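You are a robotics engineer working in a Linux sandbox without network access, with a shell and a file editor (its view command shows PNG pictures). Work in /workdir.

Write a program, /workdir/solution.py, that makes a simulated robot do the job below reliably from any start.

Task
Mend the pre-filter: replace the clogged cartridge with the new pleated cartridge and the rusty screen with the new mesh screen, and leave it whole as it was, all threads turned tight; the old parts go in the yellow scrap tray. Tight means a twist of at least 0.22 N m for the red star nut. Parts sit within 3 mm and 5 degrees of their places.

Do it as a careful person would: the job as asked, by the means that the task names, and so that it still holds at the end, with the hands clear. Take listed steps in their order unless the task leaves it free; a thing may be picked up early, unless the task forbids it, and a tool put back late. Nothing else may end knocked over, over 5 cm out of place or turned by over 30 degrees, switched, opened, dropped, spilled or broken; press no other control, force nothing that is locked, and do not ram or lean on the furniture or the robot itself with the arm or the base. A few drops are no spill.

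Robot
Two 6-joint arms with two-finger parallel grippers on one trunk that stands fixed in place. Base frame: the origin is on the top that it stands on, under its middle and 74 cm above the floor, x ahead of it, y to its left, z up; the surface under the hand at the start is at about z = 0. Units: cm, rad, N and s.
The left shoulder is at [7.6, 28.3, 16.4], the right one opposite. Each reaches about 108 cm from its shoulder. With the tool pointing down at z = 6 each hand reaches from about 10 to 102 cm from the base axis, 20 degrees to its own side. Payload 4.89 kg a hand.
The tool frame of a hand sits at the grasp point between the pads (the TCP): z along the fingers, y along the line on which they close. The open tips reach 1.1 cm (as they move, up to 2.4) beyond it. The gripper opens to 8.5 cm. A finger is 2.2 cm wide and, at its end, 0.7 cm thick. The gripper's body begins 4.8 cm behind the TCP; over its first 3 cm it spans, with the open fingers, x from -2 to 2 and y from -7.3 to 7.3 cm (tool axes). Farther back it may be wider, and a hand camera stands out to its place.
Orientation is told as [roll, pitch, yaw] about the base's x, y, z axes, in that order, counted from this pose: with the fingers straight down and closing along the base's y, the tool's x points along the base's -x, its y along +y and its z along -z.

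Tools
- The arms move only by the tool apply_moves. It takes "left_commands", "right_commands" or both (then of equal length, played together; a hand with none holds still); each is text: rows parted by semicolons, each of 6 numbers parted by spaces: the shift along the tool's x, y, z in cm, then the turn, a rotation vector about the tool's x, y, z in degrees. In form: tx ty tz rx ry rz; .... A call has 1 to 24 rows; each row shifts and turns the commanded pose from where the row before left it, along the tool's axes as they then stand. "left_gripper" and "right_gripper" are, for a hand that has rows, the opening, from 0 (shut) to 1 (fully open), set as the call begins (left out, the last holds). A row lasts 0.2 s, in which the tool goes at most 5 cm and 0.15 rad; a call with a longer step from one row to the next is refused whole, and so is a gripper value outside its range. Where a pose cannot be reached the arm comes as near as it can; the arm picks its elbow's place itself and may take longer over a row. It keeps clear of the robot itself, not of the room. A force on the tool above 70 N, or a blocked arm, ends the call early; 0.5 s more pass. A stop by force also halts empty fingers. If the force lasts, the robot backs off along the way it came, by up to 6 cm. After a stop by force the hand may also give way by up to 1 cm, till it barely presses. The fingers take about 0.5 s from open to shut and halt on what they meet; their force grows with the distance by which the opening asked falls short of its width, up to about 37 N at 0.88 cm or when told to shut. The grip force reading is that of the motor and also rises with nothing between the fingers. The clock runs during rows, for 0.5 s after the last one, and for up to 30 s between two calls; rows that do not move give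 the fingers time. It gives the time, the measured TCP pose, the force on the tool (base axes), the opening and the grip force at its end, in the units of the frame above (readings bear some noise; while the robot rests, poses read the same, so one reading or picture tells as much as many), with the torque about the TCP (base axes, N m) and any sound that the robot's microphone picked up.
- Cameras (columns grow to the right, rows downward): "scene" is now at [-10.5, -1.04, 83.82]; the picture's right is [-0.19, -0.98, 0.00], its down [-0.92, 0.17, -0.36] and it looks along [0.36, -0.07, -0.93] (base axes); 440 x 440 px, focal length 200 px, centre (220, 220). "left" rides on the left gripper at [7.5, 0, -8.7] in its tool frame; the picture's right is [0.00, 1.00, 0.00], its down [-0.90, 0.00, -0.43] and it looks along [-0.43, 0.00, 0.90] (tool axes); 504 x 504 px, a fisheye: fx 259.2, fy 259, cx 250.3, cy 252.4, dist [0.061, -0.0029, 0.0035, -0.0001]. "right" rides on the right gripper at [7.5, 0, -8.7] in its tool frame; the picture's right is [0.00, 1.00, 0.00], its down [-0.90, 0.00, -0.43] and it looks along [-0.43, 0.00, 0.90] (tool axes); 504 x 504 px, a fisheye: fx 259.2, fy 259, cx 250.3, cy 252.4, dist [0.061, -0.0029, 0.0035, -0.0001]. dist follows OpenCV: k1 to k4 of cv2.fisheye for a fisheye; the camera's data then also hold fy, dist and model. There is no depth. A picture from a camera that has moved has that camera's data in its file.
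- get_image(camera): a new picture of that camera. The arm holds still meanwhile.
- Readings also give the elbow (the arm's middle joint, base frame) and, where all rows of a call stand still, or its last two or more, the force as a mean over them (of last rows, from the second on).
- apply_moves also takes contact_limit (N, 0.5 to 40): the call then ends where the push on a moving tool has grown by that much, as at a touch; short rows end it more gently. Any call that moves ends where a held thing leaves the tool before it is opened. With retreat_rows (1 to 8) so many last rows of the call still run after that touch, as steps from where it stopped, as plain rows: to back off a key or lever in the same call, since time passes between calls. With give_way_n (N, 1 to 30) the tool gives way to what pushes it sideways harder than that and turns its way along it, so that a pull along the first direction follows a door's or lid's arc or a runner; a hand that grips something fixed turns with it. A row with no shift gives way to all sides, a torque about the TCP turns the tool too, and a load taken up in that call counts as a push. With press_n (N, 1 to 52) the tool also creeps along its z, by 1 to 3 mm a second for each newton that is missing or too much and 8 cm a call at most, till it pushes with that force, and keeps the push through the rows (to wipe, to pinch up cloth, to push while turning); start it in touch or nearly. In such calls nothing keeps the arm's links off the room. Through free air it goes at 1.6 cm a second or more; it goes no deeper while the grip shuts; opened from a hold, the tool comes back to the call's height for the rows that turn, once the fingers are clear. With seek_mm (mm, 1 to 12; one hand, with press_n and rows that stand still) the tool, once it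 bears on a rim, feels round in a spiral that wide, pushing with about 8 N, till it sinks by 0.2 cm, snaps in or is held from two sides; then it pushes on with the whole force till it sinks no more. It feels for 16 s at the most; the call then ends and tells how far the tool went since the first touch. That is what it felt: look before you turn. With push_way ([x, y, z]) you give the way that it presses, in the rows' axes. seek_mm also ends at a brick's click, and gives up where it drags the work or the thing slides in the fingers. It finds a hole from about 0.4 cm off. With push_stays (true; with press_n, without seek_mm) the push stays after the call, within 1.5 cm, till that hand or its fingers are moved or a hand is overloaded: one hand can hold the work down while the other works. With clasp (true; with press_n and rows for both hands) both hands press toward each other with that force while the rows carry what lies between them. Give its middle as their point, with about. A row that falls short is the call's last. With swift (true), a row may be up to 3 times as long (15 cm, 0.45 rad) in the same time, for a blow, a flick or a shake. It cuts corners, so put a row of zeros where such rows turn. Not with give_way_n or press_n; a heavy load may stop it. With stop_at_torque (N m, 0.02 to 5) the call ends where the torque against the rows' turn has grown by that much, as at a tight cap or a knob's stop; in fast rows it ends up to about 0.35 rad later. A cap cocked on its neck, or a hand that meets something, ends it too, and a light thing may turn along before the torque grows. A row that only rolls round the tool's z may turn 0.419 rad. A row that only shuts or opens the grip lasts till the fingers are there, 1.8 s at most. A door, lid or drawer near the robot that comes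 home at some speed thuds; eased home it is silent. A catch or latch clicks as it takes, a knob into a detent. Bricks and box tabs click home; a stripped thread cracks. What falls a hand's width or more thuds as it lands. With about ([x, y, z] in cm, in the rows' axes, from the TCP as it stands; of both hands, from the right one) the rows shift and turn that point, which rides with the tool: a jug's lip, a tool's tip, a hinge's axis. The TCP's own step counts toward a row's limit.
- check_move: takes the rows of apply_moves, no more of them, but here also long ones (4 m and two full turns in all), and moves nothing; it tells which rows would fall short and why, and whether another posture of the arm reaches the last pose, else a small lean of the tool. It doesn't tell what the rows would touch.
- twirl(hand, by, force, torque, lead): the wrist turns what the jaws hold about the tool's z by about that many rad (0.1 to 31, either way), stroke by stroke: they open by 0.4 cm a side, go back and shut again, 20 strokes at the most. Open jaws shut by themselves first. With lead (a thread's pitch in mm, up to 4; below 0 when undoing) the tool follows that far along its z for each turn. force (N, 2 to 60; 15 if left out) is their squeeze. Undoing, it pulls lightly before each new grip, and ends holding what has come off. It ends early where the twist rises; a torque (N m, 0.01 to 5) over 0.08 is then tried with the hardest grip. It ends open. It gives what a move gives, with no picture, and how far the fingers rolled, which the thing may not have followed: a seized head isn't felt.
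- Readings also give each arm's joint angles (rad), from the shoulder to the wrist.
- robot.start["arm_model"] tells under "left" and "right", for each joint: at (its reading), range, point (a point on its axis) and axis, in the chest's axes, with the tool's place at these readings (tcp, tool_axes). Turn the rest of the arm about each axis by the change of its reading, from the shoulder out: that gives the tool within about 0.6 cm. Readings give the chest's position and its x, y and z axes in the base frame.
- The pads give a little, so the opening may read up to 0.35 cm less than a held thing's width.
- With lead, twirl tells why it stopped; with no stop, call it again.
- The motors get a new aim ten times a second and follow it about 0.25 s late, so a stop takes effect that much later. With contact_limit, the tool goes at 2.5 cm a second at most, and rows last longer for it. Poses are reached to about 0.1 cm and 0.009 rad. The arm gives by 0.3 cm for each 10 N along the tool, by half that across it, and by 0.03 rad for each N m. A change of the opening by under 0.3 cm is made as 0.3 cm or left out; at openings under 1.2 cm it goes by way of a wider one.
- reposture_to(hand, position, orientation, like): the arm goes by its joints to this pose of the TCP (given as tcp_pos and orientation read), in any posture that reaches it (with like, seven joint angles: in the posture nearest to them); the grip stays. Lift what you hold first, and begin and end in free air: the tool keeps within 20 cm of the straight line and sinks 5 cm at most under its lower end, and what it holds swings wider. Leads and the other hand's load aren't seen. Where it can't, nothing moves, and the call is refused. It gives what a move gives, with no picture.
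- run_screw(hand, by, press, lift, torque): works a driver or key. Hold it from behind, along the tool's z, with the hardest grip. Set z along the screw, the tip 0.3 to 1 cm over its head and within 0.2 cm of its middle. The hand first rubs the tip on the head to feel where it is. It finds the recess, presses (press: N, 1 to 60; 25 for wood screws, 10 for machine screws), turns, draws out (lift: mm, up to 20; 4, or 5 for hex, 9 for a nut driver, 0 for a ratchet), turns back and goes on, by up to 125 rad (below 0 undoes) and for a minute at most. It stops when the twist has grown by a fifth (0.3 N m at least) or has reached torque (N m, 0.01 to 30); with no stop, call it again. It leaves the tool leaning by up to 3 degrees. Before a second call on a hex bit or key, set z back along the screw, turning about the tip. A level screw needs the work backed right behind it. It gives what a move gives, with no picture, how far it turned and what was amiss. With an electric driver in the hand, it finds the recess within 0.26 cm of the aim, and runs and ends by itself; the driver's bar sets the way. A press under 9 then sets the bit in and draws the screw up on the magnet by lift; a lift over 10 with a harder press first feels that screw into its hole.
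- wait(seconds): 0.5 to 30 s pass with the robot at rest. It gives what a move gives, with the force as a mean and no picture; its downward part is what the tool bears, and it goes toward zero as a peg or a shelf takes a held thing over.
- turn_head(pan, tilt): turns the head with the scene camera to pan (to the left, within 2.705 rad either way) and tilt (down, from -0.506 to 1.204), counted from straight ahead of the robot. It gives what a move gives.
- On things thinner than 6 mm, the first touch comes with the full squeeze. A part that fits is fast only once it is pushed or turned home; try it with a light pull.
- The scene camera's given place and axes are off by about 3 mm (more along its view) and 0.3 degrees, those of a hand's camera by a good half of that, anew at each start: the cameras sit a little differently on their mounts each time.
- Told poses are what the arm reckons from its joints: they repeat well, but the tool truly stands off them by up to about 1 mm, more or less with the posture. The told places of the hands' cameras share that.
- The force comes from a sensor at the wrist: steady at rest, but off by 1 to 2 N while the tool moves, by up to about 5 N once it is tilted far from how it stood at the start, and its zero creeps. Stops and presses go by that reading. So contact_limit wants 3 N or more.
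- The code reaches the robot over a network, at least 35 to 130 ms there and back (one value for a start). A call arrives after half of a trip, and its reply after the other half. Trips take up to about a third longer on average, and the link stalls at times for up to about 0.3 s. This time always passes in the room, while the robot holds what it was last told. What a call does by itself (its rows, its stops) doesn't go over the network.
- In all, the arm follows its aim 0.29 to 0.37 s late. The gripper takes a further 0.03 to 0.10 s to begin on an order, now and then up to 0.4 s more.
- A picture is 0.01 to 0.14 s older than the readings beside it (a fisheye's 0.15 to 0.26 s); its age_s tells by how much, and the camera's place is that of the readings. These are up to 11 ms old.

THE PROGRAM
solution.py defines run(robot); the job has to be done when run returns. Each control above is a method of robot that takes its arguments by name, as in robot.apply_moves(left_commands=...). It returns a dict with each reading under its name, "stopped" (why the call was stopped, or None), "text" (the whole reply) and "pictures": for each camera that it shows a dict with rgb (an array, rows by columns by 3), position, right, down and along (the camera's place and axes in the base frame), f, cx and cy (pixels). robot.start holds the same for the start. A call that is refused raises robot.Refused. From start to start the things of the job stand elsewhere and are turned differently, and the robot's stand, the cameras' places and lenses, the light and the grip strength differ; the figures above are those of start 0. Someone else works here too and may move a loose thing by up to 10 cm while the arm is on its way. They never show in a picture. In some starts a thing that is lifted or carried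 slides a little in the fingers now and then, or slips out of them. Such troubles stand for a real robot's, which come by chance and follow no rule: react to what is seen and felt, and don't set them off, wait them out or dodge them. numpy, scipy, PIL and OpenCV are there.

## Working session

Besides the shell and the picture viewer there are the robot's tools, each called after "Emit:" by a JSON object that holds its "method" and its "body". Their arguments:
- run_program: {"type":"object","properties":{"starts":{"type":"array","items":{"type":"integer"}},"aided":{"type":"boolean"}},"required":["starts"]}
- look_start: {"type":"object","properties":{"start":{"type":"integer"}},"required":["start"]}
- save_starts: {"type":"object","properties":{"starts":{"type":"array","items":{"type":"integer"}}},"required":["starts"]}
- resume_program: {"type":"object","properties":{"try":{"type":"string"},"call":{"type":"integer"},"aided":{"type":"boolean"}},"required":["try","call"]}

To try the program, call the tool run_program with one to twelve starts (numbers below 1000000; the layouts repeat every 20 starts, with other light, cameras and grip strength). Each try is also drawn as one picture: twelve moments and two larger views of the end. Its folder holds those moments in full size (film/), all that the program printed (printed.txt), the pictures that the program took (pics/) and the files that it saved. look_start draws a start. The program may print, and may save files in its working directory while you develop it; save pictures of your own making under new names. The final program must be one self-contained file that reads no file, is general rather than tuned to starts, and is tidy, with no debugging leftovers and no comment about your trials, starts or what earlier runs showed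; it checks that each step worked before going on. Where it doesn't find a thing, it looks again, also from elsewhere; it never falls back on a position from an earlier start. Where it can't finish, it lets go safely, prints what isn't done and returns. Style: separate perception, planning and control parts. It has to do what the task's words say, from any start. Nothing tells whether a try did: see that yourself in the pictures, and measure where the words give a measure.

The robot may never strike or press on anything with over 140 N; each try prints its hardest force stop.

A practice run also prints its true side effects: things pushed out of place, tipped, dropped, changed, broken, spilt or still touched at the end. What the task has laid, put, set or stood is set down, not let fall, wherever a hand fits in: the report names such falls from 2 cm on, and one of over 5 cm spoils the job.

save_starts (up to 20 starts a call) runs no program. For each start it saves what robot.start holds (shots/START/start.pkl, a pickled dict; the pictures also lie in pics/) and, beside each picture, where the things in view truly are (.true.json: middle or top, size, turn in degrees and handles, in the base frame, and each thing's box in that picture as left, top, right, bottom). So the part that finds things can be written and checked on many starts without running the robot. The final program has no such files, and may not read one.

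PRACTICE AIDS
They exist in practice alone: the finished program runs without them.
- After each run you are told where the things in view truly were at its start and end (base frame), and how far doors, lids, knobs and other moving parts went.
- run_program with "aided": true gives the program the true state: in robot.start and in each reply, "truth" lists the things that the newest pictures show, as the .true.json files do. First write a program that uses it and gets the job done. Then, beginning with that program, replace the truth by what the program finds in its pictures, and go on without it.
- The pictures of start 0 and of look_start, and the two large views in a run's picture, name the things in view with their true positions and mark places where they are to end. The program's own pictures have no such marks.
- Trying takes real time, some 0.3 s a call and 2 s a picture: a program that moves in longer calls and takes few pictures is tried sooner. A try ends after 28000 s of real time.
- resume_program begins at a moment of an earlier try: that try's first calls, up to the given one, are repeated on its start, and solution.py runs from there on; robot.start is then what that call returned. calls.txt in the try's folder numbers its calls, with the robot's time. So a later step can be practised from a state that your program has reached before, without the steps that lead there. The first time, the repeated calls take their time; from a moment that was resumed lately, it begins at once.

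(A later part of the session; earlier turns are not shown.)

```bash
cd /workdir && cat src/e_job.py
```

```text
# --------------------------------------------------------------------------------------------- the job

STROKE = 360 * 6 / 7        # six of the nut's seven lobes, so that each new grip finds it the same way
SEATED, TIGHT = 0.10, 0.33  # N m
NEAR_STATIONS = ((28, 20), (32, 2), (29, -16))     # where the hand's camera overlooks the work from
FAR_STATIONS = (((50, 44), (60, 30)), ((52, -34), (62, -22)))
STATION_HEIGHT = 36.0


class Job:
    def __init__(self, robot):
        self.robot = robot
        self.hand = Hand(robot, 'left')
        self.mount = np.zeros(3)
        self.world = self.planner = None
        self.held = self.hold = None        # the part in the fingers, and its place in the tool's axes
        self.held_true = False              # whether it is held straight, as fitting it needs
        self.first_pictures = {}            # what each near station showed before anything was touched
        self.strays = set()                 # parts that had to be searched for and have not been held straight since

    # Looking

    def look(self, camera='left'):
        picture = self.robot.get_image(camera=camera)['pictures'][camera]
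        return View(picture, self.mount if camera == 'left' else np.zeros(3))

    def clear_the_view(self):
        """Fold the right arm out to its side."""
        right = Hand(self.robot, 'right')
        right.move(right.aim.raised_to(44), Pose.leaning([45, -50, 44], -30), Pose.leaning([20, -78, 44], -80))

    def survey(self):
        """Find the board, the tray, the leaflet, the filter and the new parts."""
        views = []
        for station in NEAR_STATIONS:
            self.hand.move(self.hand.aim.raised_to(STATION_HEIGHT), Pose.leaning(at_height(station, STATION_HEIGHT), 0))
            views.append(self.look())
            self.first_pictures[station] = views[-1].picture
        overview = View(self.robot.start['pictures']['scene'])
        for view in views:
            found = [find([overview, view]) for find in (find_board, find_tray, find_leaflet)]
            board = found[0][0]
            nut = find_nut_on_rod(view, board.centre, 12)
            if nut and min(score for _, score in found) > 0.35:
                break
            self.robot.turn_head(pan=0.0, tilt=1.15)
            overview = self.look('scene')
        else:
            raise Trouble('the filter, its board, the tray or the leaflet was not found')
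        fitted = {part: part.seat for part in (OLD_CARTRIDGE, OLD_SCREEN, DOME, COLLAR, NUT)}
        self.world = World(*(rect for rect, _ in found), nut.top[:2], fitted, {})
        self.planner = Planner(Arm(self.robot.start), self.world)
        for part in (NEW_CARTRIDGE, NEW_SCREEN):
            self.world.loose[part] = find_standing_anywhere(views, part, self.world) or self.search(part, board.centre)

    def look_from(self, stations):
        """Views from high over the table, each compared with the first one from its station if there is one."""
        views = []
        for station in stations:
            with suppress(NoWay):
                self.travel([Pose.leaning(at_height(station, STATION_HEIGHT), 0)], FULL_OPENING)
                first = self.first_pictures.get(station)
                views.append(self.look().compare(first and View(first, self.mount)))
        return views

    def search(self, part, origin):
        """Look over the whole table for a part. One that lies is taken to have toppled away from the origin."""
        self.strays.add(part)
        for stations in (NEAR_STATIONS, *FAR_STATIONS, NEAR_STATIONS):
            views = self.look_from(stations)
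            place = views and (find_stray(views, part, self.world) or find_standing_anywhere(views, part, self.world))
            if place:
                ahead = UP if place.stands() else place.middle(part) - at_height(origin, part.radius)
                return place if place.axis @ ahead > 0 else place.flipped(part)
        raise Trouble(f'the {part.name} was not found')

    def look_again(self, part):
        """After a mishap, see afresh where the tray and the part are."""
        world = self.world
        views = self.look_from(NEAR_STATIONS[1:])
        if views:
            tray, score = find_tray(views, world.tray.centre)
            if score > 0.5:
                world.move_tray(tray)
        if part in world.loose:
            world.loose[part] = self.search(part, world.loose[part].flipped(part).top)

    def centre_on_nut(self):
        """See the nut from above and from two opposite sides; that fixes the rod's axis and the camera's offset."""
        hand, world = self.hand, self.world
        over = Pose.leaning(at_height(world.rod, NUT.seat + 4), -20)
        self.travel([over.shifted(7.5 * level_direction(over.heading))], opening_for(NUT))
        sightings = []
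        for turn in (None, 180, 0):
            if turn is not None:
                hand.move(Pose.leaning(at_height(world.rod, NUT.seat + 4), hand.middle_heading() - STROKE / 2 + turn))
            view = self.look()
            nut = find_nut_on_rod(view, world.rod, 3 if sightings else 12)
            if not nut:
                raise Trouble('the nut was not found on the filter')
            sightings.append((view, nut.top))
            world.rod = nut.top[:2]
        world.rod, self.mount = calibrate(sightings)

    def measure_slide(self, view):
        """See how far the held part has slid down in the fingers, and note its new hold."""
        expected = self.hand.pose.to_base(self.hold)
        place = find_held(view, self.held, expected)
        if not place:
            return 0.0
        self.hold = self.hand.pose.to_tool(place)
        return expected.top[2] - place.top[2]

    def feel_top(self, part, top=None):
        """Feel with the fingertips for the part's top, on its seat or at this point. Returns its height, or None."""
        hand, opening = self.hand, 2.4 if part.lean else 1.5
        top = self.world.on_rod(part.seat).top if top is None else top
        pose = Pose.leaning([0, 0, 0], hand.aim.heading, 5 * round(np.degrees(hand.aim.swing[1]) / 5))
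        pose = pose.shifted(top - lowest_tip(pose, opening))
        hand.move(hand.aim.raised_to(pose.position[2] + 3.2), pose.shifted(3.2 * UP), step=2.5)
        hand.open(opening)
        touched = hand.feel(pose.shifted(-0.6 * UP))
        height = lowest_tip(hand.pose, opening)[2]
        hand.move(hand.aim.shifted(1.5 * UP), step=2.5)
        return height if touched else None

    def feel_way_up(self, dome):
        """The clear dome's ends look alike, so feel whether the upper one is the closed one."""
        place = self.world.loose[dome]
        place = place if place.axis[2] > 0 else place.flipped(dome)
        self.come_over(self.planner.grips(dome, place), dome.bite + 7)
        self.world.loose[dome] = place if self.feel_top(dome, place.top) else place.flipped(dome)

    # Carrying

    def travel(self, goals, opening=None):
        """Go to the first of the goals that a clear route leads to; empty fingers take this opening on the way."""
        hand = self.hand
        load, opening = ([part_spheres(self.held, self.hold)], None) if self.held else ([], opening)
        for goal in goals:
            for route in self.planner.routes(hand.aim, goal, opening or hand.width, load):
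                if hand.can_follow(route):
                    return hand.move(*route, step=3.0 if self.held else 4.5, opening=opening)
        raise NoWay('there is no clear way for the arm')

    def come_over(self, grips, distance):
        """Travel to within this distance of the first of the grips that is in reach, and return that grip."""
        hand = self.hand
        for grip in grips:
            pose = grip.pose
            if hand.can_follow([hand.aim.raised_to(CRUISE + 7), pose.raised_to(CRUISE + 7), pose.shifted(-0.8 * UP)]):
                with suppress(NoWay):
                    self.travel([pose.backed_off(distance)], grip.opening)
                    return grip
        raise NoWay('there is no clear way for the hand')

    def take_hold(self, part, grip, limit):
        """Come in the last piece of the way and shut the fingers on the part."""
        hand = self.hand
        hand.feel(grip.pose, limit, 0.5)
        if hand.pose.position[2] > grip.pose.position[2] + 0.5 or not hand.shut_on(part):
            hand.open(grip.opening)
            hand.move(hand.aim.backed_off(6), step=2.5)
            raise Trouble(f'the {part.name} could not be gripped')
        self.held, self.hold = part, hand.pose.to_tool(grip.place)
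        self.hold.top[1] = 0
        self.hold.axis = unit(self.hold.axis * (1, 0, 1))

    def let_go(self):
        """Open the fingers and rise clear of the part."""
        part, self.held = self.held, None
        self.hand.open(opening_for(part) - 0.6)
        self.hand.move(self.hand.aim.backed_off(part.bite + 3.5), step=2.0)

    def grip_on_rod(self, part, preferred=-20):
        """Grip the topmost part on the rod."""
        grips = self.planner.approaches(part, hold_for(part, part.lean), self.world.on_rod(self.world.fitted[part]), preferred)
        grip = self.come_over(grips, ROD_TOP + 3.2 - part.seat + part.bite)
        self.hand.trim(grip.pose.backed_off(part.bite + 2.5))
        self.take_hold(part, grip, 6.0)
        self.held_true = True

    def draw_off(self):
        """Lift the held part clear of the rod."""
        hand, part = self.hand, self.held
        foot = hand.pose.to_base(self.hold).top[2] - part.height
        if hand.feel(hand.aim.shifted(UP * max(ROD_TOP + 2.0 - foot, 0.1)), 15.0, 0.5):
            raise Slipped(f'the {part.name} sticks on the rod')
        self.world.fitted.pop(part, None)

    def aim_anew(self, part, grip):
        """Look at the standing part between the open fingers, and move the grip to where it is now."""
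        known = grip.place if grip.place.axis[2] > 0 else grip.place.flipped(part)
        seen = find_standing(self.look(), part, self.world, known.middle(part), 1.0)
        if seen and np.linalg.norm(seen.top - known.top) < 1.2:
            pose = self.planner.off_the_floor(part, grip.pose.shifted(seen.top - known.top), grip.opening)
            return Grip(pose, seen if known is grip.place else seen.flipped(part), grip.opening)
        if part not in self.strays:
            raise Trouble(f'the {part.name} is no longer where it was')
        return grip

    def pick_up(self, part):
        """Grip a loose part where it now rests, and lift it."""
        hand, world = self.hand, self.world
        if part is DOME and part in self.strays and world.loose[part].upright():
            self.feel_way_up(part)
        grip = self.come_over(self.planner.grips(part, world.loose[part]), part.bite + 7)
        if grip.place.upright():
            for _ in range(2):
                grip = self.aim_anew(part, grip)
                hand.move(grip.pose.backed_off(part.bite + 3), step=2.5)
        else:
            hand.move(grip.pose.backed_off(4.5), step=2.5)
        self.take_hold(part, grip, 5.0)
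        del world.loose[part]
        self.held_true = (grip.place.upright() and world.on_level_ground(part, grip.place)
                          and abs(lean_of(self.hold) - part.lean) < 3)
        if self.held_true:
            self.strays.discard(part)
            seen, score = refine([self.look()], part, hand.pose.to_base(self.hold), 0.01)
            if score > SURE and np.linalg.norm(seen.top - grip.place.top) < 0.6:
                self.hold.top = hand.pose.to_tool(seen).top
        hand.move(hand.aim.backed_off(2), step=1.0)

    def carry_to(self, places):
        """Bring the held part over the first of the places that can be reached. Returns the grip that it is to end in."""
        return self.come_over((grip for place in places for grip in self.planner.approaches(self.held, self.hold, place)), 5.5)

    def set_down(self, grip):
        """Lower the held part till it rests, let go, and see where it has come to be."""
        part, place, world = self.held, grip.place, self.world
        if not self.hand.feel(grip.pose.shifted(-2.5 * UP), 4.0, 0.4):
            raise Trouble(f'the {part.name} found nothing to rest on')
        world.loose[part] = place
        self.let_go()
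        seen = place.upright() and find_standing(self.look(), part, world, place.middle(part), 1.5)
        world.loose[part] = seen or self.search(part, place.flipped(part).top)

    def put_aside(self):
        self.set_down(self.carry_to(self.planner.regrip_places(self.held, self.hold)))

    def recover(self, part):
        """Find a part that has slipped out of the fingers: on the rod, or wherever it fell."""
        hand, world = self.hand, self.world
        lost = hand.pose.to_base(self.hold).top
        self.held = None
        world.fitted.pop(part, None)
        world.loose.pop(part, None)
        hand.open(opening_for(part))
        hand.rest(3.0)
        height = self.feel_top(part) if np.linalg.norm(lost[:2] - world.rod) < 1.5 else None
        if height is None:
            world.loose[part] = self.search(part, lost)
        else:
            world.fitted[part] = height

    def take(self, part):
        if part in self.world.loose:
            self.pick_up(part)
        elif part is NUT:
            self.unscrew_nut()
        else:
            self.grip_on_rod(part)
            self.draw_off()

    def transfer(self, part, deliver):
        """Take a part from wherever it is and deliver it; if it is badly held, slips out or is hindered, begin again."""
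        mishaps = 0
        for _ in range(20):
            try:
                if not self.held:
                    self.take(part)
                if self.held_true and deliver(part):
                    return
                if self.held:
                    self.put_aside()
            except Slipped:
                self.recover(part)
            except Trouble:
                mishaps += 1
                if deliver == self.scrap and self.world.in_tray(part):
                    return
                if mishaps > 5:
                    raise
                self.look_again(part)
        raise Trouble(f'the {part.name} could not be brought to its place')

    def park(self, part):
        self.set_down(self.carry_to(self.planner.parking_places(part)))
        return True

    def scrap(self, part):
        """Stand the held part in the tray, if that is still in its place when the hand gets there."""
        grip = self.carry_to(self.planner.tray_places(part))
        tray, score = find_tray([self.look()], self.world.tray.centre)
        if score < 0.35 or np.linalg.norm(tray.centre - self.world.tray.centre) > 1.5:
            self.look_again(part)
            grip = self.carry_to(self.planner.tray_places(part))
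        self.set_down(grip)
        return self.world.in_tray(part)

    # Fitting

    def line_up(self):
        """Look at the held part and the rod's tip together. Returns whether the part is still held true."""
        hand, world, part = self.hand, self.world, self.held
        seat, rise = world.on_rod(part.seat), ROD_TOP + 3.0 - part.seat + part.height
        for preferred, reach in ((-20, 0.8), (-80, 2.5)):
            self.travel(grip.pose.shifted(rise * UP + (5.5 if part.lean else 7.5) * level_direction(grip.pose.heading))
                        for grip in self.planner.approaches(part, self.hold, seat, preferred))
            view = self.look()
            tip = find_rod_tip(view, world.rod, reach)
            if tip is not None:
                world.rod = tip
                return self.measure_slide(view) < (1.0 if part is DOME else 0.6)
        raise Trouble('the tip of the rod was not found')

    def slide_down(self, heading, slack):
        """Lower the held part onto the rod. Returns how far over its seat it stopped, `slack` being near enough."""
        hand, part = self.hand, self.held
        seated = pose_for(self.hold, self.world.on_rod(part.seat), heading)
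        bottom = seated.position[2]
        free, stalls = hand.force, 0
        for _ in range(16):
            height = hand.pose.position[2]
            hand.feel(Pose(at_height(hand.aim.position, bottom - 1.0), seated.heading, seated.swing), 5.0, 0.4)
            gap = hand.pose.position[2] - bottom
            stalls = stalls + 1 if hand.pose.position[2] > height - 0.25 else 0
            at_tip = gap > (1.1 if part is NUT else 1.8)
            if gap < slack or stalls > (3 if at_tip else 1):
                break
            if stalls >= 2:
                hand.press(8.0, 5.0)
            else:
                hand.rest()
                side = (hand.force - free) * (1, 1, 0)
                hand.move(hand.aim.shifted(0.15 * UP + 0.015 * side + 0.04 * unit(side) * (np.linalg.norm(side) > 0.8)))
        return gap

    def thread_on_rod(self, heading, slack):
        """Bring the held part's hole over the rod's tip and lower it. Returns whether the rod has entered it."""
        hand, part = self.hand, self.held
        over = pose_for(self.hold, self.world.on_rod(ROD_TOP + 0.5 + part.height), heading)
        hand.move(pose_for(self.hold, self.world.on_rod(ROD_TOP + 3.0 + part.height), hand.aim.heading), over.shifted(2.5 * UP))
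        hand.move(over.shifted(1.2 * UP))
        hand.trim(over.shifted(0.7 * UP))
        if self.slide_down(heading, slack) < (1.1 if part is NUT else 1.8):
            return True
        self.draw_off()
        return False

    def fit(self, part):
        """Put the held part onto the rod, and feel that it sits on its seat."""
        if not (self.line_up() and self.thread_on_rod(self.hand.aim.heading, 0.35)):
            return False
        for turn in (90, -90, None):
            self.let_go()
            height = self.feel_top(part)
            if height is None:
                self.world.loose[part] = self.search(part, self.world.rod)
                return False
            self.world.fitted[part] = height
            if height < part.seat + 0.3:
                return True
            if turn:
                self.grip_on_rod(part, self.hand.aim.heading - turn)
                self.slide_down(self.hand.aim.heading, 0.25)
        return False

    # The nut

    def turn_nut(self, degrees, rate, **options):
        """Turn the gripped nut about the rod, following the thread. Returns whether it went all the way."""
        start = self.hand.aim
        centre = at_height(self.world.rod, start.position[2])
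        count = int(np.ceil(abs(degrees) / rate))
        poses = [Pose(centre + turn_about_z(turn).apply(start.position - centre) + UP * THREAD_PITCH * turn / 360,
                      start.heading + turn, start.swing) for turn in np.linspace(0, degrees, count + 1)[1:]]
        return self.hand.play(poses, **options)

    def regrip_nut(self, heading):
        hand = self.hand
        hand.open(opening_for(NUT) - 0.4)
        hand.play(interpolate(hand.aim, [Pose.leaning(at_height(self.world.rod, hand.aim.position[2]), heading)], 1.0, 0.38))
        if not hand.shut_on(NUT):
            raise Slipped('the nut could not be gripped')

    def unscrew_nut(self):
        """Turn the nut back till it lifts off the rod."""
        hand, world = self.hand, self.world
        self.hold, height = hold_for(NUT, 0), world.fitted[NUT]
        first = hand.middle_heading() - STROKE / 2
        pose = pose_for(self.hold, world.on_rod(height), first)
        if np.linalg.norm((hand.aim.position - pose.position)[:2]) > 1 or abs(hand.aim.heading - first) > 20:
            self.travel([pose.shifted(3 * UP)], opening_for(NUT))
        hand.trim(pose)
        for _ in range(16):
            self.regrip_nut(first)
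            self.turn_nut(STROKE, 22)
            height += THREAD_PITCH * STROKE / 360
            start = hand.aim
            if height > NUT.seat + 0.7:
                if not hand.feel(start.shifted(1.2 * UP), 4.0, 0.2):
                    self.held, self.held_true = NUT, True
                    del world.fitted[NUT]
                    return
                hand.move(start)
        raise Trouble('the nut does not come off')

    def screw_on(self, nut):
        """Start the held nut on the rod, run it down, tighten it, and feel that it has come down all the way."""
        hand = self.hand
        if not self.line_up():
            return False
        first = hand.middle_heading() + STROKE / 2
        if not self.thread_on_rod(first, 1.0):
            return False
        tight = False
        for stroke in range(11):
            if stroke:
                self.regrip_nut(first)
            if not self.turn_nut(-STROKE, 22 if stroke < 5 else 7, stop_at_torque=SEATED * (2 if stroke < 5 else 1)):
                tight = self.tighten_nut(first)
                if tight:
                    break
        self.let_go()
        self.world.fitted[nut] = self.feel_top(nut) or nut.seat
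        return tight and self.world.fitted[nut] < nut.seat + 0.25

    def tighten_nut(self, first):
        """Turn on in small steps, reading the twist after each. Returns whether the nut drew tight."""
        hand = self.hand
        self.regrip_nut(hand.aim.heading + 360 / 7 * min(2, (first - hand.aim.heading) // (360 / 7)))
        hand.rest()
        zero = hand.torque[2]
        twist = 0.0
        for _ in range(16):
            if hand.aim.heading < first - STROKE - 10:
                break
            self.turn_nut(-3.5 if twist > 0.06 else -6, 2.0)
            twist = hand.torque[2] - zero
            if twist >= TIGHT:
                return True
        return False

    # The steps

    def steps(self):
        """The job as (what is to be done, how)."""
        yield 'find the things', lambda: (self.clear_the_view(), self.survey(), self.centre_on_nut())
        for verb, deliver, parts in (('take off', self.park, (NUT, COLLAR, DOME)),
                                     ('scrap', self.scrap, (OLD_SCREEN, OLD_CARTRIDGE)),
                                     ('fit', self.fit, (NEW_CARTRIDGE, NEW_SCREEN, DOME, COLLAR)),
                                     ('screw on', self.screw_on, (NUT,))):
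            for part in parts:
                yield f'{verb} the {part.name}', lambda part=part, deliver=deliver: self.transfer(part, deliver)

    def withdraw(self):
        """Put down whatever is still held, and raise the open hand clear of the things."""
        hand = self.hand
        try:
            if self.held and np.linalg.norm(hand.pose.to_base(self.hold).top[:2] - self.world.rod) > 1:
                self.put_aside()
        except (Trouble, self.robot.Refused) as trouble:
            print(f'Could not put the part down: {trouble}.')
        hand.open(max(hand.width, min(hand.width + 1.5, FULL_OPENING)))
        hand.play(interpolate(hand.aim, [hand.aim.raised_to(CRUISE + 5)], 2.5))


def run(robot):
    job = Job(robot)
    steps = list(job.steps())
    for done, (_, step) in enumerate(steps):
        try:
            step()
        except (Trouble, robot.Refused) as trouble:
            print(f'Stopped: {trouble}. Not done: {"; ".join(name for name, _ in steps[done:])}.')
            break
    job.withdraw()
```

```bash
cd /workdir && cat dev/trace.py dev/drop.py dev/off.py dev/sm.py dev/pm.py; ls dev
```

```text
# ---- development harness (never in the final file)
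import pickle, time, traceback, builtins
np.set_printoptions(suppress=True, precision=2, linewidth=200)
_LOG = open('log.txt', 'w'); _SHOTS = []; _N = [0]; _T = [0.0]; _TRUTH = {}
def _log(*a): builtins.print(*a, file=_LOG, flush=True)
def _f(v):
    if isinstance(v, Part): return v.name
    if isinstance(v, Place): return 'P(%s %s)' % (v.top, v.axis)
    if isinstance(v, Pose): return 'Q(%s h%.0f %s)' % (v.position, v.heading, np.degrees(v.swing).round(1))
    if isinstance(v, Grip): return 'G(%s o%.1f)' % (_f(v.pose), v.opening)
    if isinstance(v, Rect): return 'R(%s %.1f)' % (v.centre, v.yaw)
    if isinstance(v, View): return 'V%d' % v.picture.get('n', -1)
    if isinstance(v, (list, tuple)): return '[' + ','.join(_f(x) for x in v[:3]) + ']'
    if isinstance(v, World): return 'W'
    if isinstance(v, float): return '%.2f' % v
    if isinstance(v, np.ndarray) and v.size > 6: return 'arr'
    if callable(v) or hasattr(v, '__next__'): return '_'
    return str(v)
class _Proxy:
    def __init__(s, r): s._r = r; s.start = r.start; s.Refused = r.Refused
    def __getattr__(s, name):
        fn = getattr(s._r, name)
        def call(**kw):
            rep = fn(**kw); _N[0] += 1; _T[0] = rep.get('time_s', _T[0])
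            if name == 'get_image':
                pic = rep['pictures'][kw['camera']]; pic['n'] = len(_SHOTS)
                _SHOTS.append(dict(tag='/'.join(_STACK[1:])[-44:], cam=kw['camera'], pic=pic, truth=rep.get('truth'), read={k: v for k, v in rep.items() if k.startswith('left')}))
                _TRUTH.update({t['name']: t for t in rep.get('truth', [])})
                _log('   #%d shot %d' % (_N[0], pic['n']))
            elif name == 'check_move':
                if 'fall short' in rep['text']: _log('   #%d check' % _N[0], rep['text'][26:110])
            elif 'right_commands' not in kw:
                o = {k: (round(v, 2) if isinstance(v, float) else v) for k, v in kw.items() if 'commands' not in k and k != 'push_way'}
                ex = {k: v for k, v in rep.items() if not k.startswith(('left', 'right', 'chest', 'head', 'stop')) and k not in ('text', 'truth', 'pictures', 'time_s')}
                _log(('   #%d t%.0f %s%s p%s F%s Tz%.2f w%.2f %s %s' % (_N[0], _T[0], name[:4], o or '', rep['left_tcp_pos'], rep['left_contact_force'], rep['left_torque'][2], rep['left_width'], 'STOP ' + str(rep['stopped'])[8:100] if rep['stopped'] else '', ex or '')).replace(', ', ',').replace("'", '').replace('left_', ''))
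            return rep
        return call
_STACK = []; _EVENTS = []
_TN = {'star nut': 'red star nut', 'collar': 'black sealing collar', 'dome': 'clear sight dome'}
def _wrap(owner, name, enter):
    fn = getattr(owner, name) if owner else globals()[name]
    def w(*a, **k):
        args = a[1:] if owner else a
        if enter: _log('>', name, *[_f(x) for x in args]); _STACK.append(name[:8] + ''.join(':' + x.name[:4] for x in args if isinstance(x, Part)))
        if name == 'recover': _EVENTS.append('| %s@%d' % (args[0].name[:4], _N[0]))
        if name in ('nudge', 'feel_way_up'): _EVENTS.append(name[:4])
        if name == 'search': _TRUTH.pop(_TN.get(args[0].name, args[0].name), None)
        try: out = fn(*a, **k)
        except Trouble as e:
            if not getattr(e, 'seen', 0):
                e.seen = 1; _log('!!', name, e)
                if not isinstance(e, Slipped) and name != 'travel': _EVENTS.append('!%s@%d' % (name[:6], _N[0]))
            raise
        finally:
            if enter: _STACK.pop()
        if name == 'search':
            t = _TRUTH.get(_TN.get(args[0].name, args[0].name)); m = out.middle(args[0])
            _EVENTS.append('(%.0f,%.0f)%.0f%s' % (m[0], m[1], np.degrees(np.arccos(min(1, abs(out.axis[2])))), '/%d e%.1f' % (t['tilt'], np.linalg.norm(m - t['centre'])) if t else ''))
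        if name == 'measure_slide' and abs(out) > 0.35: _EVENTS.append('slide:%s:%.1f' % (a[0].held.name[:4], out))
        if name in ('fit', 'screw_on') and not out: _EVENTS.append('no-%s:%s@%d' % (name, args[0].name[:4], _N[0]))
        if enter and out is not None: _log('<', name, _f(out))
        if not enter:
            tr = ''
            for x in args:
                if isinstance(x, Part):
                    t = _TRUTH.get(_TN.get(x.name, x.name))
                    if t: tr = 'TRUE %s top%.1f tilt%s' % (t['centre'], t['centre'][2] + x.height / 2 * np.cos(np.radians(t['tilt'])), t['tilt'])
            if name == 'find_rod_tip': tr = 'TRUE %s' % _TRUTH.get('brass pre-filter head', {}).get('centre')
            _log('  =', name, *[_f(x) for x in args[:2]], '->', _f(out), tr)
        return out
    if owner: setattr(owner, name, w)
    else: globals()[name] = w
_rp = Planner.regrip_places
def _rpw(s, part, hold): _EVENTS.append('R'); return _rp(s, part, hold)
Planner.regrip_places = _rpw
for _n, _v in list(vars(Job).items()):
    if callable(_v) and not _n.startswith('_') and _n not in ('look', 'steps', 'turn_nut', 'regrip_nut'): _wrap(Job, _n, True)
for _n in [n for n in list(globals()) if n.startswith('find_') and n not in ('find_rectangle', 'find_among')] + ['calibrate']: _wrap(None, _n, False)
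_run = run
def run(robot):
    t0 = time.time()
    try: _run(_Proxy(robot))
    except Exception:
        _log(traceback.format_exc()); print(traceback.format_exc()[-300:])
    finally:
        print(' '.join(_EVENTS)); pickle.dump(_SHOTS, open('shots.pkl', 'wb')); print('t %.0f real %.0f shots %d' % (_T[0], time.time() - t0, len(_SHOTS)))


# ---- practice only: let parts go at random points of a carry
_D = dict(job=None, left=None, held=None, count=0, rng=None)
_P, _MAX = 0.5, 5
_init, _play = Job.__init__, Hand.play
def _init2(s, robot):
    _init(s, robot); _D['job'] = s; _D['rng'] = np.random.default_rng(int(robot.start['pictures']['scene']['rgb'].sum()))
Job.__init__ = _init2
def _play2(s, poses, opening=None, **o):
    job, rng = _D['job'], _D['rng']
    if job is None or s is not job.hand or not job.held:
        _D['held'] = None
        return _play(s, poses, opening, **o)
    if _D['held'] is None:
        _D['held'] = job.held
        _D['left'] = rng.uniform(3, 50) if rng.random() < (_P if job.held_true else 0.1) and _D['count'] < _MAX else np.inf
    way = np.cumsum([np.linalg.norm(b.position - a.position) for a, b in zip([s.aim, *poses], poses)])
    if way[-1] < _D['left'] or opening is not None or 'stop_at_torque' in o:
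        _D['left'] -= way[-1]
        return _play(s, poses, opening, **o)
    k = int(np.argmax(way >= _D['left'])); _D['count'] += 1; _D['left'] = np.inf
    if k and not _play(s, poses[:k], None, **o): return False
    rest = poses[k:k + 4]
    if np.linalg.norm(s.pose.to_base(job.hold).top[:2] - job.world.rod) > 3 and s.aim.position[2] > 14:
        tilt = np.r_[np.radians(rng.uniform(-7, 7, 2)), 0]
        _play(s, [Pose(s.aim.position, s.aim.heading, s.aim.swing + tilt * f) for f in (0.5, 1)])
        rest = [Pose(p.position, p.heading, p.swing + tilt * f) for p, f in zip(rest, (1, 1, 0.5, 0))]
    _log('@@ drop', job.held.name, s.pose.position); s.held_width = None
    _play(s, rest, opening_for(job.held))
    raise Slipped('dropped on purpose')
Hand.play = _play2
import glob,pickle,time,sys,re
exec(''.join(open(f).read() for f in sorted(glob.glob('/workdir/src/[a-e]_*.py'))))
np.set_printoptions(suppress=True,precision=2,linewidth=200)
TN={'star nut':'red star nut','collar':'black sealing collar','dome':'clear sight dome'}
PARTS=[NUT,COLLAR,DOME,OLD_SCREEN,NEW_SCREEN,OLD_CARTRIDGE,NEW_CARTRIDGE]
def load(run): return pickle.load(open(f'/workdir/runs/{run}/shots.pkl','rb'))
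def pose_of(p):
    ax=np.array([p['right'],p['down'],p['along']]).T
    C=np.array([[0,1,0],[-0.9,0,-0.43],[-0.43,0,0.9]]).T; C=C/np.linalg.norm(C,axis=0)
    T=ax@C.T; return Pose.of(np.array(p['position'])-T@[7.5,0,-8.7],Rotation.from_matrix(T@DOWN),-20)
def true(shot,part):
    return next((t for t in shot['truth'] or [] if t['name']==TN.get(part.name,part.name)),None)
def mount_of(run):
    m=re.search(r'= calibrate.*,\[(.*?)\]\]',open(f'/workdir/runs/{run}/log.txt').read()); return np.array(m.group(1).split(),float)
def draw(view,part,place,img,scale,col=(0,255,0)):
    p,t,w=outline(part,place[None],view)
    for (u,v),k in zip(view.project(p[0]),w[0,:,0]):
        if k>0.1: cv2.circle(img,(int((u+.5)*scale),int((v+.5)*scale)),1,col,-1)
def tile(view,part,place,size=260,text=''):
    img=cv2.resize(view.picture['rgb'],None,fx=3,fy=3,interpolation=cv2.INTER_CUBIC); draw(view,part,place,img,3)
    px=view.project(outline(part,place[None],view)[0][0])*3; c=(px.min(0)+px.max(0))/2; r=max((px.max(0)-px.min(0)).max()*0.7,60)
    M=np.array([[size/2/r,0,size/2-c[0]*size/2/r],[0,size/2/r,size/2-c[1]*size/2/r]])
    out=cv2.warpAffine(img,M,(size,size),flags=cv2.INTER_AREA); cv2.putText(out,text,(2,12),0,0.42,(255,255,0),1); return out
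def sheet(tiles,cols=6):
    tiles=tiles+[tiles[0]*0]*(-len(tiles)%cols)
    cv2.imwrite('/workdir/v/a.png',np.vstack([np.hstack(tiles[i:i+cols]) for i in range(0,len(tiles),cols)])[...,::-1])
def world_of(run):
    log=open(f'/workdir/runs/{run}/log.txt').read()
    def R(n,half):
        m=re.search(r'= find_%s.*?R\(\[(.*?)\] (.*?)\)'%n,log); return Rect(np.array(m.group(1).split(),float),float(m.group(2)),half)
    m=re.search(r'= calibrate.*-> \[\[(.*?)\]',log)
    return World(R('board',BOARD_HALF),R('tray',TRAY_HALF),R('leaflet',LEAFLET_HALF),np.array(m.group(1).split(),float),{},{})
import sys, pickle
from PIL import Image, ImageDraw
# sm.py run cols size crop idx...
S=pickle.load(open(f'/workdir/runs/{sys.argv[1]}/shots.pkl','rb'))
cols,size=int(sys.argv[2]),int(sys.argv[3]); crop=tuple(int(v) for v in sys.argv[4].split(','))
idx=[int(v) for v in sys.argv[5:]]
h=int(size*(crop[3]-crop[1])/(crop[2]-crop[0]))
W=Image.new('RGB',(cols*size,((len(idx)+cols-1)//cols)*h))
for k,i in enumerate(idx):
    im=Image.fromarray(S[i]['pic']['rgb']).crop(crop).resize((size,h),Image.LANCZOS)
    ImageDraw.Draw(im).text((3,3),'%d %s'%(i,S[i]['tag']),fill=(255,255,0)); W.paste(im,((k%cols)*size,(k//cols)*h))
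W.save('/workdir/v/a.png')
import sys,glob,os
from PIL import Image, ImageDraw
# pm.py run cols size from to  : montage of the program's own pictures
fs=[f for f in sorted(glob.glob(f'/workdir/runs/{sys.argv[1]}/pics/*_left.png')) if int(sys.argv[4])<=int(os.path.basename(f)[:3])<=int(sys.argv[5])]
cols,size=int(sys.argv[2]),int(sys.argv[3])
W=Image.new('RGB',(cols*size,((len(fs)+cols-1)//cols)*size))
for k,f in enumerate(fs):
    im=Image.open(f).convert('RGB').resize((size,size),Image.LANCZOS); ImageDraw.Draw(im).text((3,3),os.path.basename(f),fill=(255,255,0)); W.paste(im,((k%cols)*size,(k//cols)*size))
W.save('/workdir/v/a.png')
build.sh
col.py
drop.py
e1.py
e2.py
e3.py
e4.py
e5.py
e6.py
e7.py
lay.py
lg.sh
lib0.py
lib1.py
mont.py
off.py
pm.py
r1.py
r2.py
r3.py
r4.py
r5.py
r6.py
sm.py
t1.py
t2.py
tdim.py
th.py
tp1.py
tp2.py
tp3.py
tp4.py
tq1.py
tq2.py
tq3.py
trace.py
```

```bash
cd /workdir && grep -n '@@\|!!\|STOP' runs/015_start80/log.txt | grep -v "contact limit\|grown\|touch" | cut -c1-200 | head -50; cat runs/015_start80/printed.txt | head -20
```

```text
72:@@ drop star nut [29.23 -7.84 25.23]
74:!! travel dropped on purpose
118:@@ drop star nut [35.87 -9.58 13.58]
120:!! travel dropped on purpose
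157:   #101 t186 appl{contact_limit: 4.0} p[30.78,-8.87,3.22] F[0.7,-0.3,0.0] Tz-0.01 w3.52 STOP in row 17 (left hand): the force on the tool changed by as much as was asked; the commanded  
189:@@ drop star nut [30.82 -9.02 13.76]
191:!! travel dropped on purpose
228:   #141 t246 appl{contact_limit: 4.0} p[31.06,-9.05,3.25] F[0.0,0.4,1.0] Tz0.02 w3.39 STOP in row 16 (left hand): the force on the tool changed by as much as was asked; the commanded  
263:   #159 t269 appl{contact_limit: 4.0} p[31.13,-9.15,2.65] F[0.4,-0.1,1.0] Tz0.01 w3.36 STOP in row 16 (left hand): the force on the tool changed by as much as was asked; the commanded  
291:   #173 t291 appl{contact_limit: 4.0} p[32.18,-16.98,2.59] F[-0.2,0.0,1.4] Tz0.01 w2.43 STOP in row 16 (left hand): the force on the tool changed by as much as was asked; the commanded  
318:@@ drop dome [16.89  0.48 34.25]
320:!! travel dropped on purpose
361:   #215 t352 appl{gripper: 0.9} p[65.65,39.99,32.33] F[0.0,0.5,0.7] Tz0.07 w7.65 STOP in row 7 (left hand): the force on the tool passed its limit at 70 N (the readings are from  {the left wrist l
362:!! travel the arm did not get where it was sent
413:   #248 t392 appl{gripper: 0.9} p[68.35,57.15,26.96] F[-0.7,-1.7,-0.5] Tz-0.08 w7.65 STOP in row 11 (left hand): the force on the tool passed its limit at 70 N (the readings are from {hardest pres
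414:!! travel the arm did not get where it was sent
466:   #282 t433 appl{gripper: 0.9} p[68.42,57.09,27.09] F[-0.9,0.0,0.6] Tz-0.03 w7.65 STOP in row 11 (left hand): the force on the tool passed its limit at 70 N (the readings are from {hardest press 
467:!! travel the arm did not get where it was sent
513:   #310 t473 appl{gripper: 0.9} p[65.54,40.1,32.22] F[-0.1,0.6,0.6] Tz0.07 w7.65 STOP in row 6 (left hand): the force on the tool passed its limit at 70 N (the readings are from  {the left wrist l
514:!! travel the arm did not get where it was sent
567:   #345 t513 appl{gripper: 0.9} p[68.5,57.12,26.79] F[-2.1,-1.2,-0.3] Tz-0.09 w7.65 STOP in row 10 (left hand): the force on the tool passed its limit at 70 N (the readings are from {hardest press
568:!! travel the arm did not get where it was sent
614:   #373 t552 appl{gripper: 0.9} p[64.37,40.12,32.09] F[0.2,0.3,1.3] Tz0.07 w7.65 STOP in row 7 (left hand): the arm was blocked (hand on something outside); the commanded pose is {the left wrist l
615:!! travel the arm did not get where it was sent
Stopped: the arm did not get where it was sent. Not done: take off the dome; scrap the rusty screen; scrap the clogged cartridge; fit the pleated cartridge; fit the mesh screen; fit the dome; fit the collar; screw on the star nut.
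| star@53 (36,-9)5/180 e0.1 | star@79 (37,2)9/0 e0.3 R | star@119 (31,-9)16/0 e0.1 R | dome@189 (73,62)90/0 e83.8 (73,62)90/0 e83.2 (73,62)89/0 e83.8 (73,62)90/0 e83.8 (73,61)90/0 e83.1 (73,62)90/0 e83.8
t 554 real 671 shots 68
```

```bash
cd /workdir && awk '/#6[3-9][0-9] /||f{f=1} f' runs/015_start81/log.txt | head -70 | cut -c1-190
```

```text
   #630 t1091 appl{stop_at_torque: 0.1} p[17.17,5.57,18.25] F[0.1,-0.1,2.7] Tz-0.01 w3.55  
   #631 t1096 appl{stop_at_torque: 0.1} p[17.16,5.58,18.24] F[0.2,-0.5,0.1] Tz-0.01 w3.55  
   #632 t1097 appl{gripper: 0.6} p[17.16,5.58,18.24] F[0.2,-0.7,-0.1] Tz-0.01 w5.15  
   #633 t1101 appl p[17.17,5.57,18.2] F[0.4,-0.4,-0.1] Tz-0.01 w5.15  
   #634 t1103 appl{gripper: 0.0} p[17.17,5.57,18.23] F[0.1,-0.6,-0.2] Tz-0.01 w3.55  
   #635 t1108 appl{stop_at_torque: 0.1} p[17.17,5.55,18.23] F[0.1,-0.7,0.1] Tz-0.01 w3.55  
   #636 t1113 appl{stop_at_torque: 0.1} p[17.16,5.56,18.23] F[0.4,-0.5,0.2] Tz-0.01 w3.55  
   #637 t1114 appl{gripper: 0.6} p[17.16,5.56,18.23] F[0.4,-0.3,0.0] Tz0.00 w5.12  
   #638 t1118 appl p[17.17,5.56,18.18] F[0.0,-0.3,0.1] Tz0.00 w5.12  
   #639 t1120 appl{gripper: 0.0} p[17.17,5.54,18.2] F[-0.2,-0.4,0.3] Tz-0.01 w3.52  
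   #640 t1125 appl{stop_at_torque: 0.1} p[17.16,5.57,18.2] F[-0.2,-0.3,0.1] Tz-0.01 w3.52  
   #641 t1130 appl{stop_at_torque: 0.1} p[17.16,5.55,18.19] F[0.5,-0.4,0.1] Tz-0.01 w3.52  
   #642 t1131 appl{gripper: 0.6} p[17.16,5.55,18.19] F[0.2,-0.3,-0.1] Tz0.00 w5.09  
   #643 t1135 appl p[17.19,5.54,18.16] F[0.3,-0.7,0.3] Tz-0.01 w5.09  
   #644 t1136 appl{gripper: 0.0} p[17.17,5.56,18.18] F[-0.2,-3.2,0.3] Tz0.00 w3.33  
   #645 t1142 appl{stop_at_torque: 0.1} p[17.16,5.62,18.18] F[-0.5,-0.6,0.2] Tz-0.02 w3.33  
   #646 t1146 appl{stop_at_torque: 0.1} p[17.19,5.59,18.18] F[-0.2,-0.7,-0.2] Tz0.00 w3.33  
> let_go
   #647 t1148 appl{gripper: 0.58} p[17.19,5.59,18.17] F[-0.6,-0.1,-0.1] Tz0.01 w4.93  
   #648 t1149 appl p[17.18,5.58,22.62] F[0.3,-0.4,-0.5] Tz-0.01 w4.93  
> feel_top star nut
   #649 t1151 appl p[17.15,5.6,24.15] F[0.1,-0.4,-0.4] Tz-0.02 w4.93  
   #650 t1152 appl{gripper: 0.18} p[17.15,5.6,24.15] F[0.3,0.1,-0.7] Tz-0.01 w1.47  
   #651 t1156 appl{contact_limit: 4.0} p[17.17,5.56,20.52] F[0.4,-0.4,0.9] Tz0.01 w1.54 STOP in row 13 (left hand): the force on the tool changed by as much as was asked; the commanded  
   #652 t1157 appl p[17.13,5.61,22.01] F[0.2,-0.4,-0.5] Tz-0.02 w1.54  
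< feel_top 18.07
< screw_on False
> take star nut
> unscrew_nut
   #653 t1159 appl p[17.18,5.48,20.45] F[-3.2,4.4,41.6] Tz0.03 w1.60  
!! unscrew_nut the arm did not get where it was sent
> look_again star nut
> look_from [[32,2],[29,-16]]
> travel [Q([32.  2. 36.] h0 [0. 0. 0.])] 8.50
   #655 t1164 appl{gripper: 1.0} p[28.8,2.81,32.01] F[-0.2,-0.2,-0.4] Tz0.00 w8.51  
!! travel the arm did not get where it was sent
> withdraw
   #656 t1165 appl{gripper: 1.0} p[28.83,2.79,32.02] F[-0.1,-0.5,-0.2] Tz-0.01 w8.51  
   #657 t1166 appl p[28.83,2.79,32.02] F[0.0,-0.6,-0.2] Tz0.00 w8.51  
```

```bash
cd /workdir && sed -n 312,365p runs/015_start80/log.txt | cut -c1-420; echo ......; grep -n "screw_on" runs/015_start81/log.txt
```

```text
   #185 t313 appl{contact_limit: 15.0} p[16.91,0.47,29.29] F[0.2,0.1,-1.2] Tz-0.01 w5.52  
> park dome
> carry_to _
> come_over _ 5.50
> travel [Q([32.03 -0.01 15.03] h-20 [ 0.  -0.1 -0. ])] 7.64
   #188 t315 appl p[16.89,0.48,34.25] F[0.1,-0.4,-0.5] Tz-0.01 w5.52  
@@ drop dome [16.89  0.48 34.25]
   #189 t316 appl{gripper: 0.9} p[24.39,0.17,36.73] F[-0.3,0.4,0.5] Tz0.01 w7.65  {heard: thud}
!! travel dropped on purpose
> recover dome
   #190 t317 appl{gripper: 0.9} p[24.36,0.17,36.74] F[-0.6,0.3,0.5] Tz0.01 w7.65  
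   #191 t321 wait{seconds: 3.0} p[24.36,0.17,36.74] F[-0.2,0.5,0.2] Tz0.01 w7.65  
> search dome [24.36  0.18 37.9 ]
> look_from [[28,20],[32,2],[29,-16]]
> travel [Q([28. 20. 36.] h0 [0. 0. 0.])] 8.50
   #193 t324 appl{gripper: 1.0} p[27.99,19.88,36.16] F[0.1,-0.6,0.0] Tz0.00 w8.51  
   #194 shot 28
> travel [Q([32.  2. 36.] h0 [0. 0. 0.])] 8.50
   #196 t327 appl{gripper: 1.0} p[31.96,1.87,36.11] F[-0.2,0.3,0.5] Tz0.00 w8.51  
   #197 shot 29
> travel [Q([ 29. -16.  36.] h0 [0. 0. 0.])] 8.50
   #199 t330 appl{gripper: 1.0} p[28.84,-16.1,36.06] F[-0.2,0.7,0.0] Tz0.00 w8.51  
   #200 shot 30
< look_from [V28,V29,V30]
  = find_stray [V28,V29,V30] dome -> None TRUE [16.9, 0.5, 10.0] top15.3 tilt0
  = find_standing V28 dome -> None TRUE [16.9, 0.5, 10.0] top15.3 tilt0
  = find_standing V29 dome -> None TRUE [16.9, 0.5, 10.0] top15.3 tilt0
  = find_standing V30 dome -> None TRUE [16.9, 0.5, 10.0] top15.3 tilt0
  = find_standing_anywhere [V28,V29,V30] dome -> None TRUE [16.9, 0.5, 10.0] top15.3 tilt0
> look_from [[50,44],[60,30]]
> travel [Q([50. 44. 36.] h0 [0. 0. 0.])] 8.50
   #202 t341 appl{gripper: 1.0} p[50.09,43.82,36.29] F[-0.3,-0.7,-0.3] Tz0.01 w8.51  
   #203 shot 31
> travel [Q([60. 30. 36.] h0 [0. 0. 0.])] 8.50
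   #205 t344 appl{gripper: 1.0} p[60.08,29.75,36.29] F[-0.1,0.5,0.0] Tz0.00 w8.51  
   #206 shot 32
< look_from [V31,V32]
  = find_stray [V31,V32] dome -> P([68.38 64.4   2.73] [-0.91  0.42  0.01]) TRUE [16.9, 0.5, 10.0] top15.3 tilt0
< search P([78.07 59.87  2.64] [ 0.91 -0.42 -0.01])
> take dome
> pick_up dome
> come_over _ 9.20
   #207 check : row 6, 7 (row 6: joint 3 at its end (1 is at the shoulder); short by 5.8 cm and 0.
   #208 check : row 9, 10, 11, 12, 13, 14, 15 (row 9: joint 6 at its end (1 is at the shoulder); s
   #209 check : row 9, 10, 11, 12, 13, 14, 15 (row 9: joint 3, 6 at its end (1 is at the shoulder)
   #210 check : row 9, 10, 11, 12, 13, 14, 15 (row 9: joint 3 at its end (1 is at the shoulder); s
   #211 check : row 9, 10, 11, 12, 13, 14, 15 (row 9: joint 3 at its end (1 is at the shoulder); s
   #212 check : row 6 (row 6: joint 3 at its end (1 is at the shoulder); short by 2.8 cm and 0.07 
> travel [Q([75.45 57.8  12.53] h-25 [28.4 44.5 11.9])] 7.64
   #215 t352 appl{gripper: 0.9} p[65.65,39.99,32.33] F[0.0,0.5,0.7] Tz0.07 w7.65 STOP in row 7 (left hand): the force on the tool passed its limit at 70 N (the readings are from  {the left wrist leant on something,up to 77 N: ,hardest press of base,trunk or arm so far: 71 N}
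!! travel the arm did not get where it was sent
> look_again dome
> look_from [[32,2],[29,-16]]
> travel [Q([32.  2. 36.] h0 [0. 0. 0.])] 8.50
......
1014:> screw_on star nut
1097:< screw_on False
```

```bash
cd /workdir && grep -h "STOP.*70 N\|blocked" runs/015_*/log.txt | cut -c1-520; grep -n "screw_on" runs/015_start83/log.txt
```

```text
   #215 t352 appl{gripper: 0.9} p[65.65,39.99,32.33] F[0.0,0.5,0.7] Tz0.07 w7.65 STOP in row 7 (left hand): the force on the tool passed its limit at 70 N (the readings are from  {the left wrist leant on something,up to 77 N: ,hardest press of base,trunk or arm so far: 71 N}
   #248 t392 appl{gripper: 0.9} p[68.35,57.15,26.96] F[-0.7,-1.7,-0.5] Tz-0.08 w7.65 STOP in row 11 (left hand): the force on the tool passed its limit at 70 N (the readings are from {hardest press of base,trunk or arm so far: 71 N}
   #282 t433 appl{gripper: 0.9} p[68.42,57.09,27.09] F[-0.9,0.0,0.6] Tz-0.03 w7.65 STOP in row 11 (left hand): the force on the tool passed its limit at 70 N (the readings are from {hardest press of base,trunk or arm so far: 71 N}
   #310 t473 appl{gripper: 0.9} p[65.54,40.1,32.22] F[-0.1,0.6,0.6] Tz0.07 w7.65 STOP in row 6 (left hand): the force on the tool passed its limit at 70 N (the readings are from  {the left wrist leant on something,up to 89 N: ,hardest press of base,trunk or arm so far: 71 N}
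   #345 t513 appl{gripper: 0.9} p[68.5,57.12,26.79] F[-2.1,-1.2,-0.3] Tz-0.09 w7.65 STOP in row 10 (left hand): the force on the tool passed its limit at 70 N (the readings are from {hardest press of base,trunk or arm so far: 71 N}
   #373 t552 appl{gripper: 0.9} p[64.37,40.12,32.09] F[0.2,0.3,1.3] Tz0.07 w7.65 STOP in row 7 (left hand): the arm was blocked (hand on something outside); the commanded pose is {the left wrist leant on something,up to 263 N: ,hardest press of base,trunk or arm so far: 71 N}
   #282 t478 appl{gripper: 0.9} p[68.48,57.31,27.22] F[-2.6,-1.5,-0.4] Tz-0.14 w7.64 STOP in row 11 (left hand): the force on the tool passed its limit at 70 N (the readings are from 
   #123 t220 appl{gripper: 0.0} p[30.04,-0.13,3.39] F[-1.4,0.7,3.5] Tz0.01 w0.00 STOP in row 1 (left hand): the force on the tool passed its limit at 70 N (the readings are from  
896:> screw_on star nut
972:< screw_on False
```

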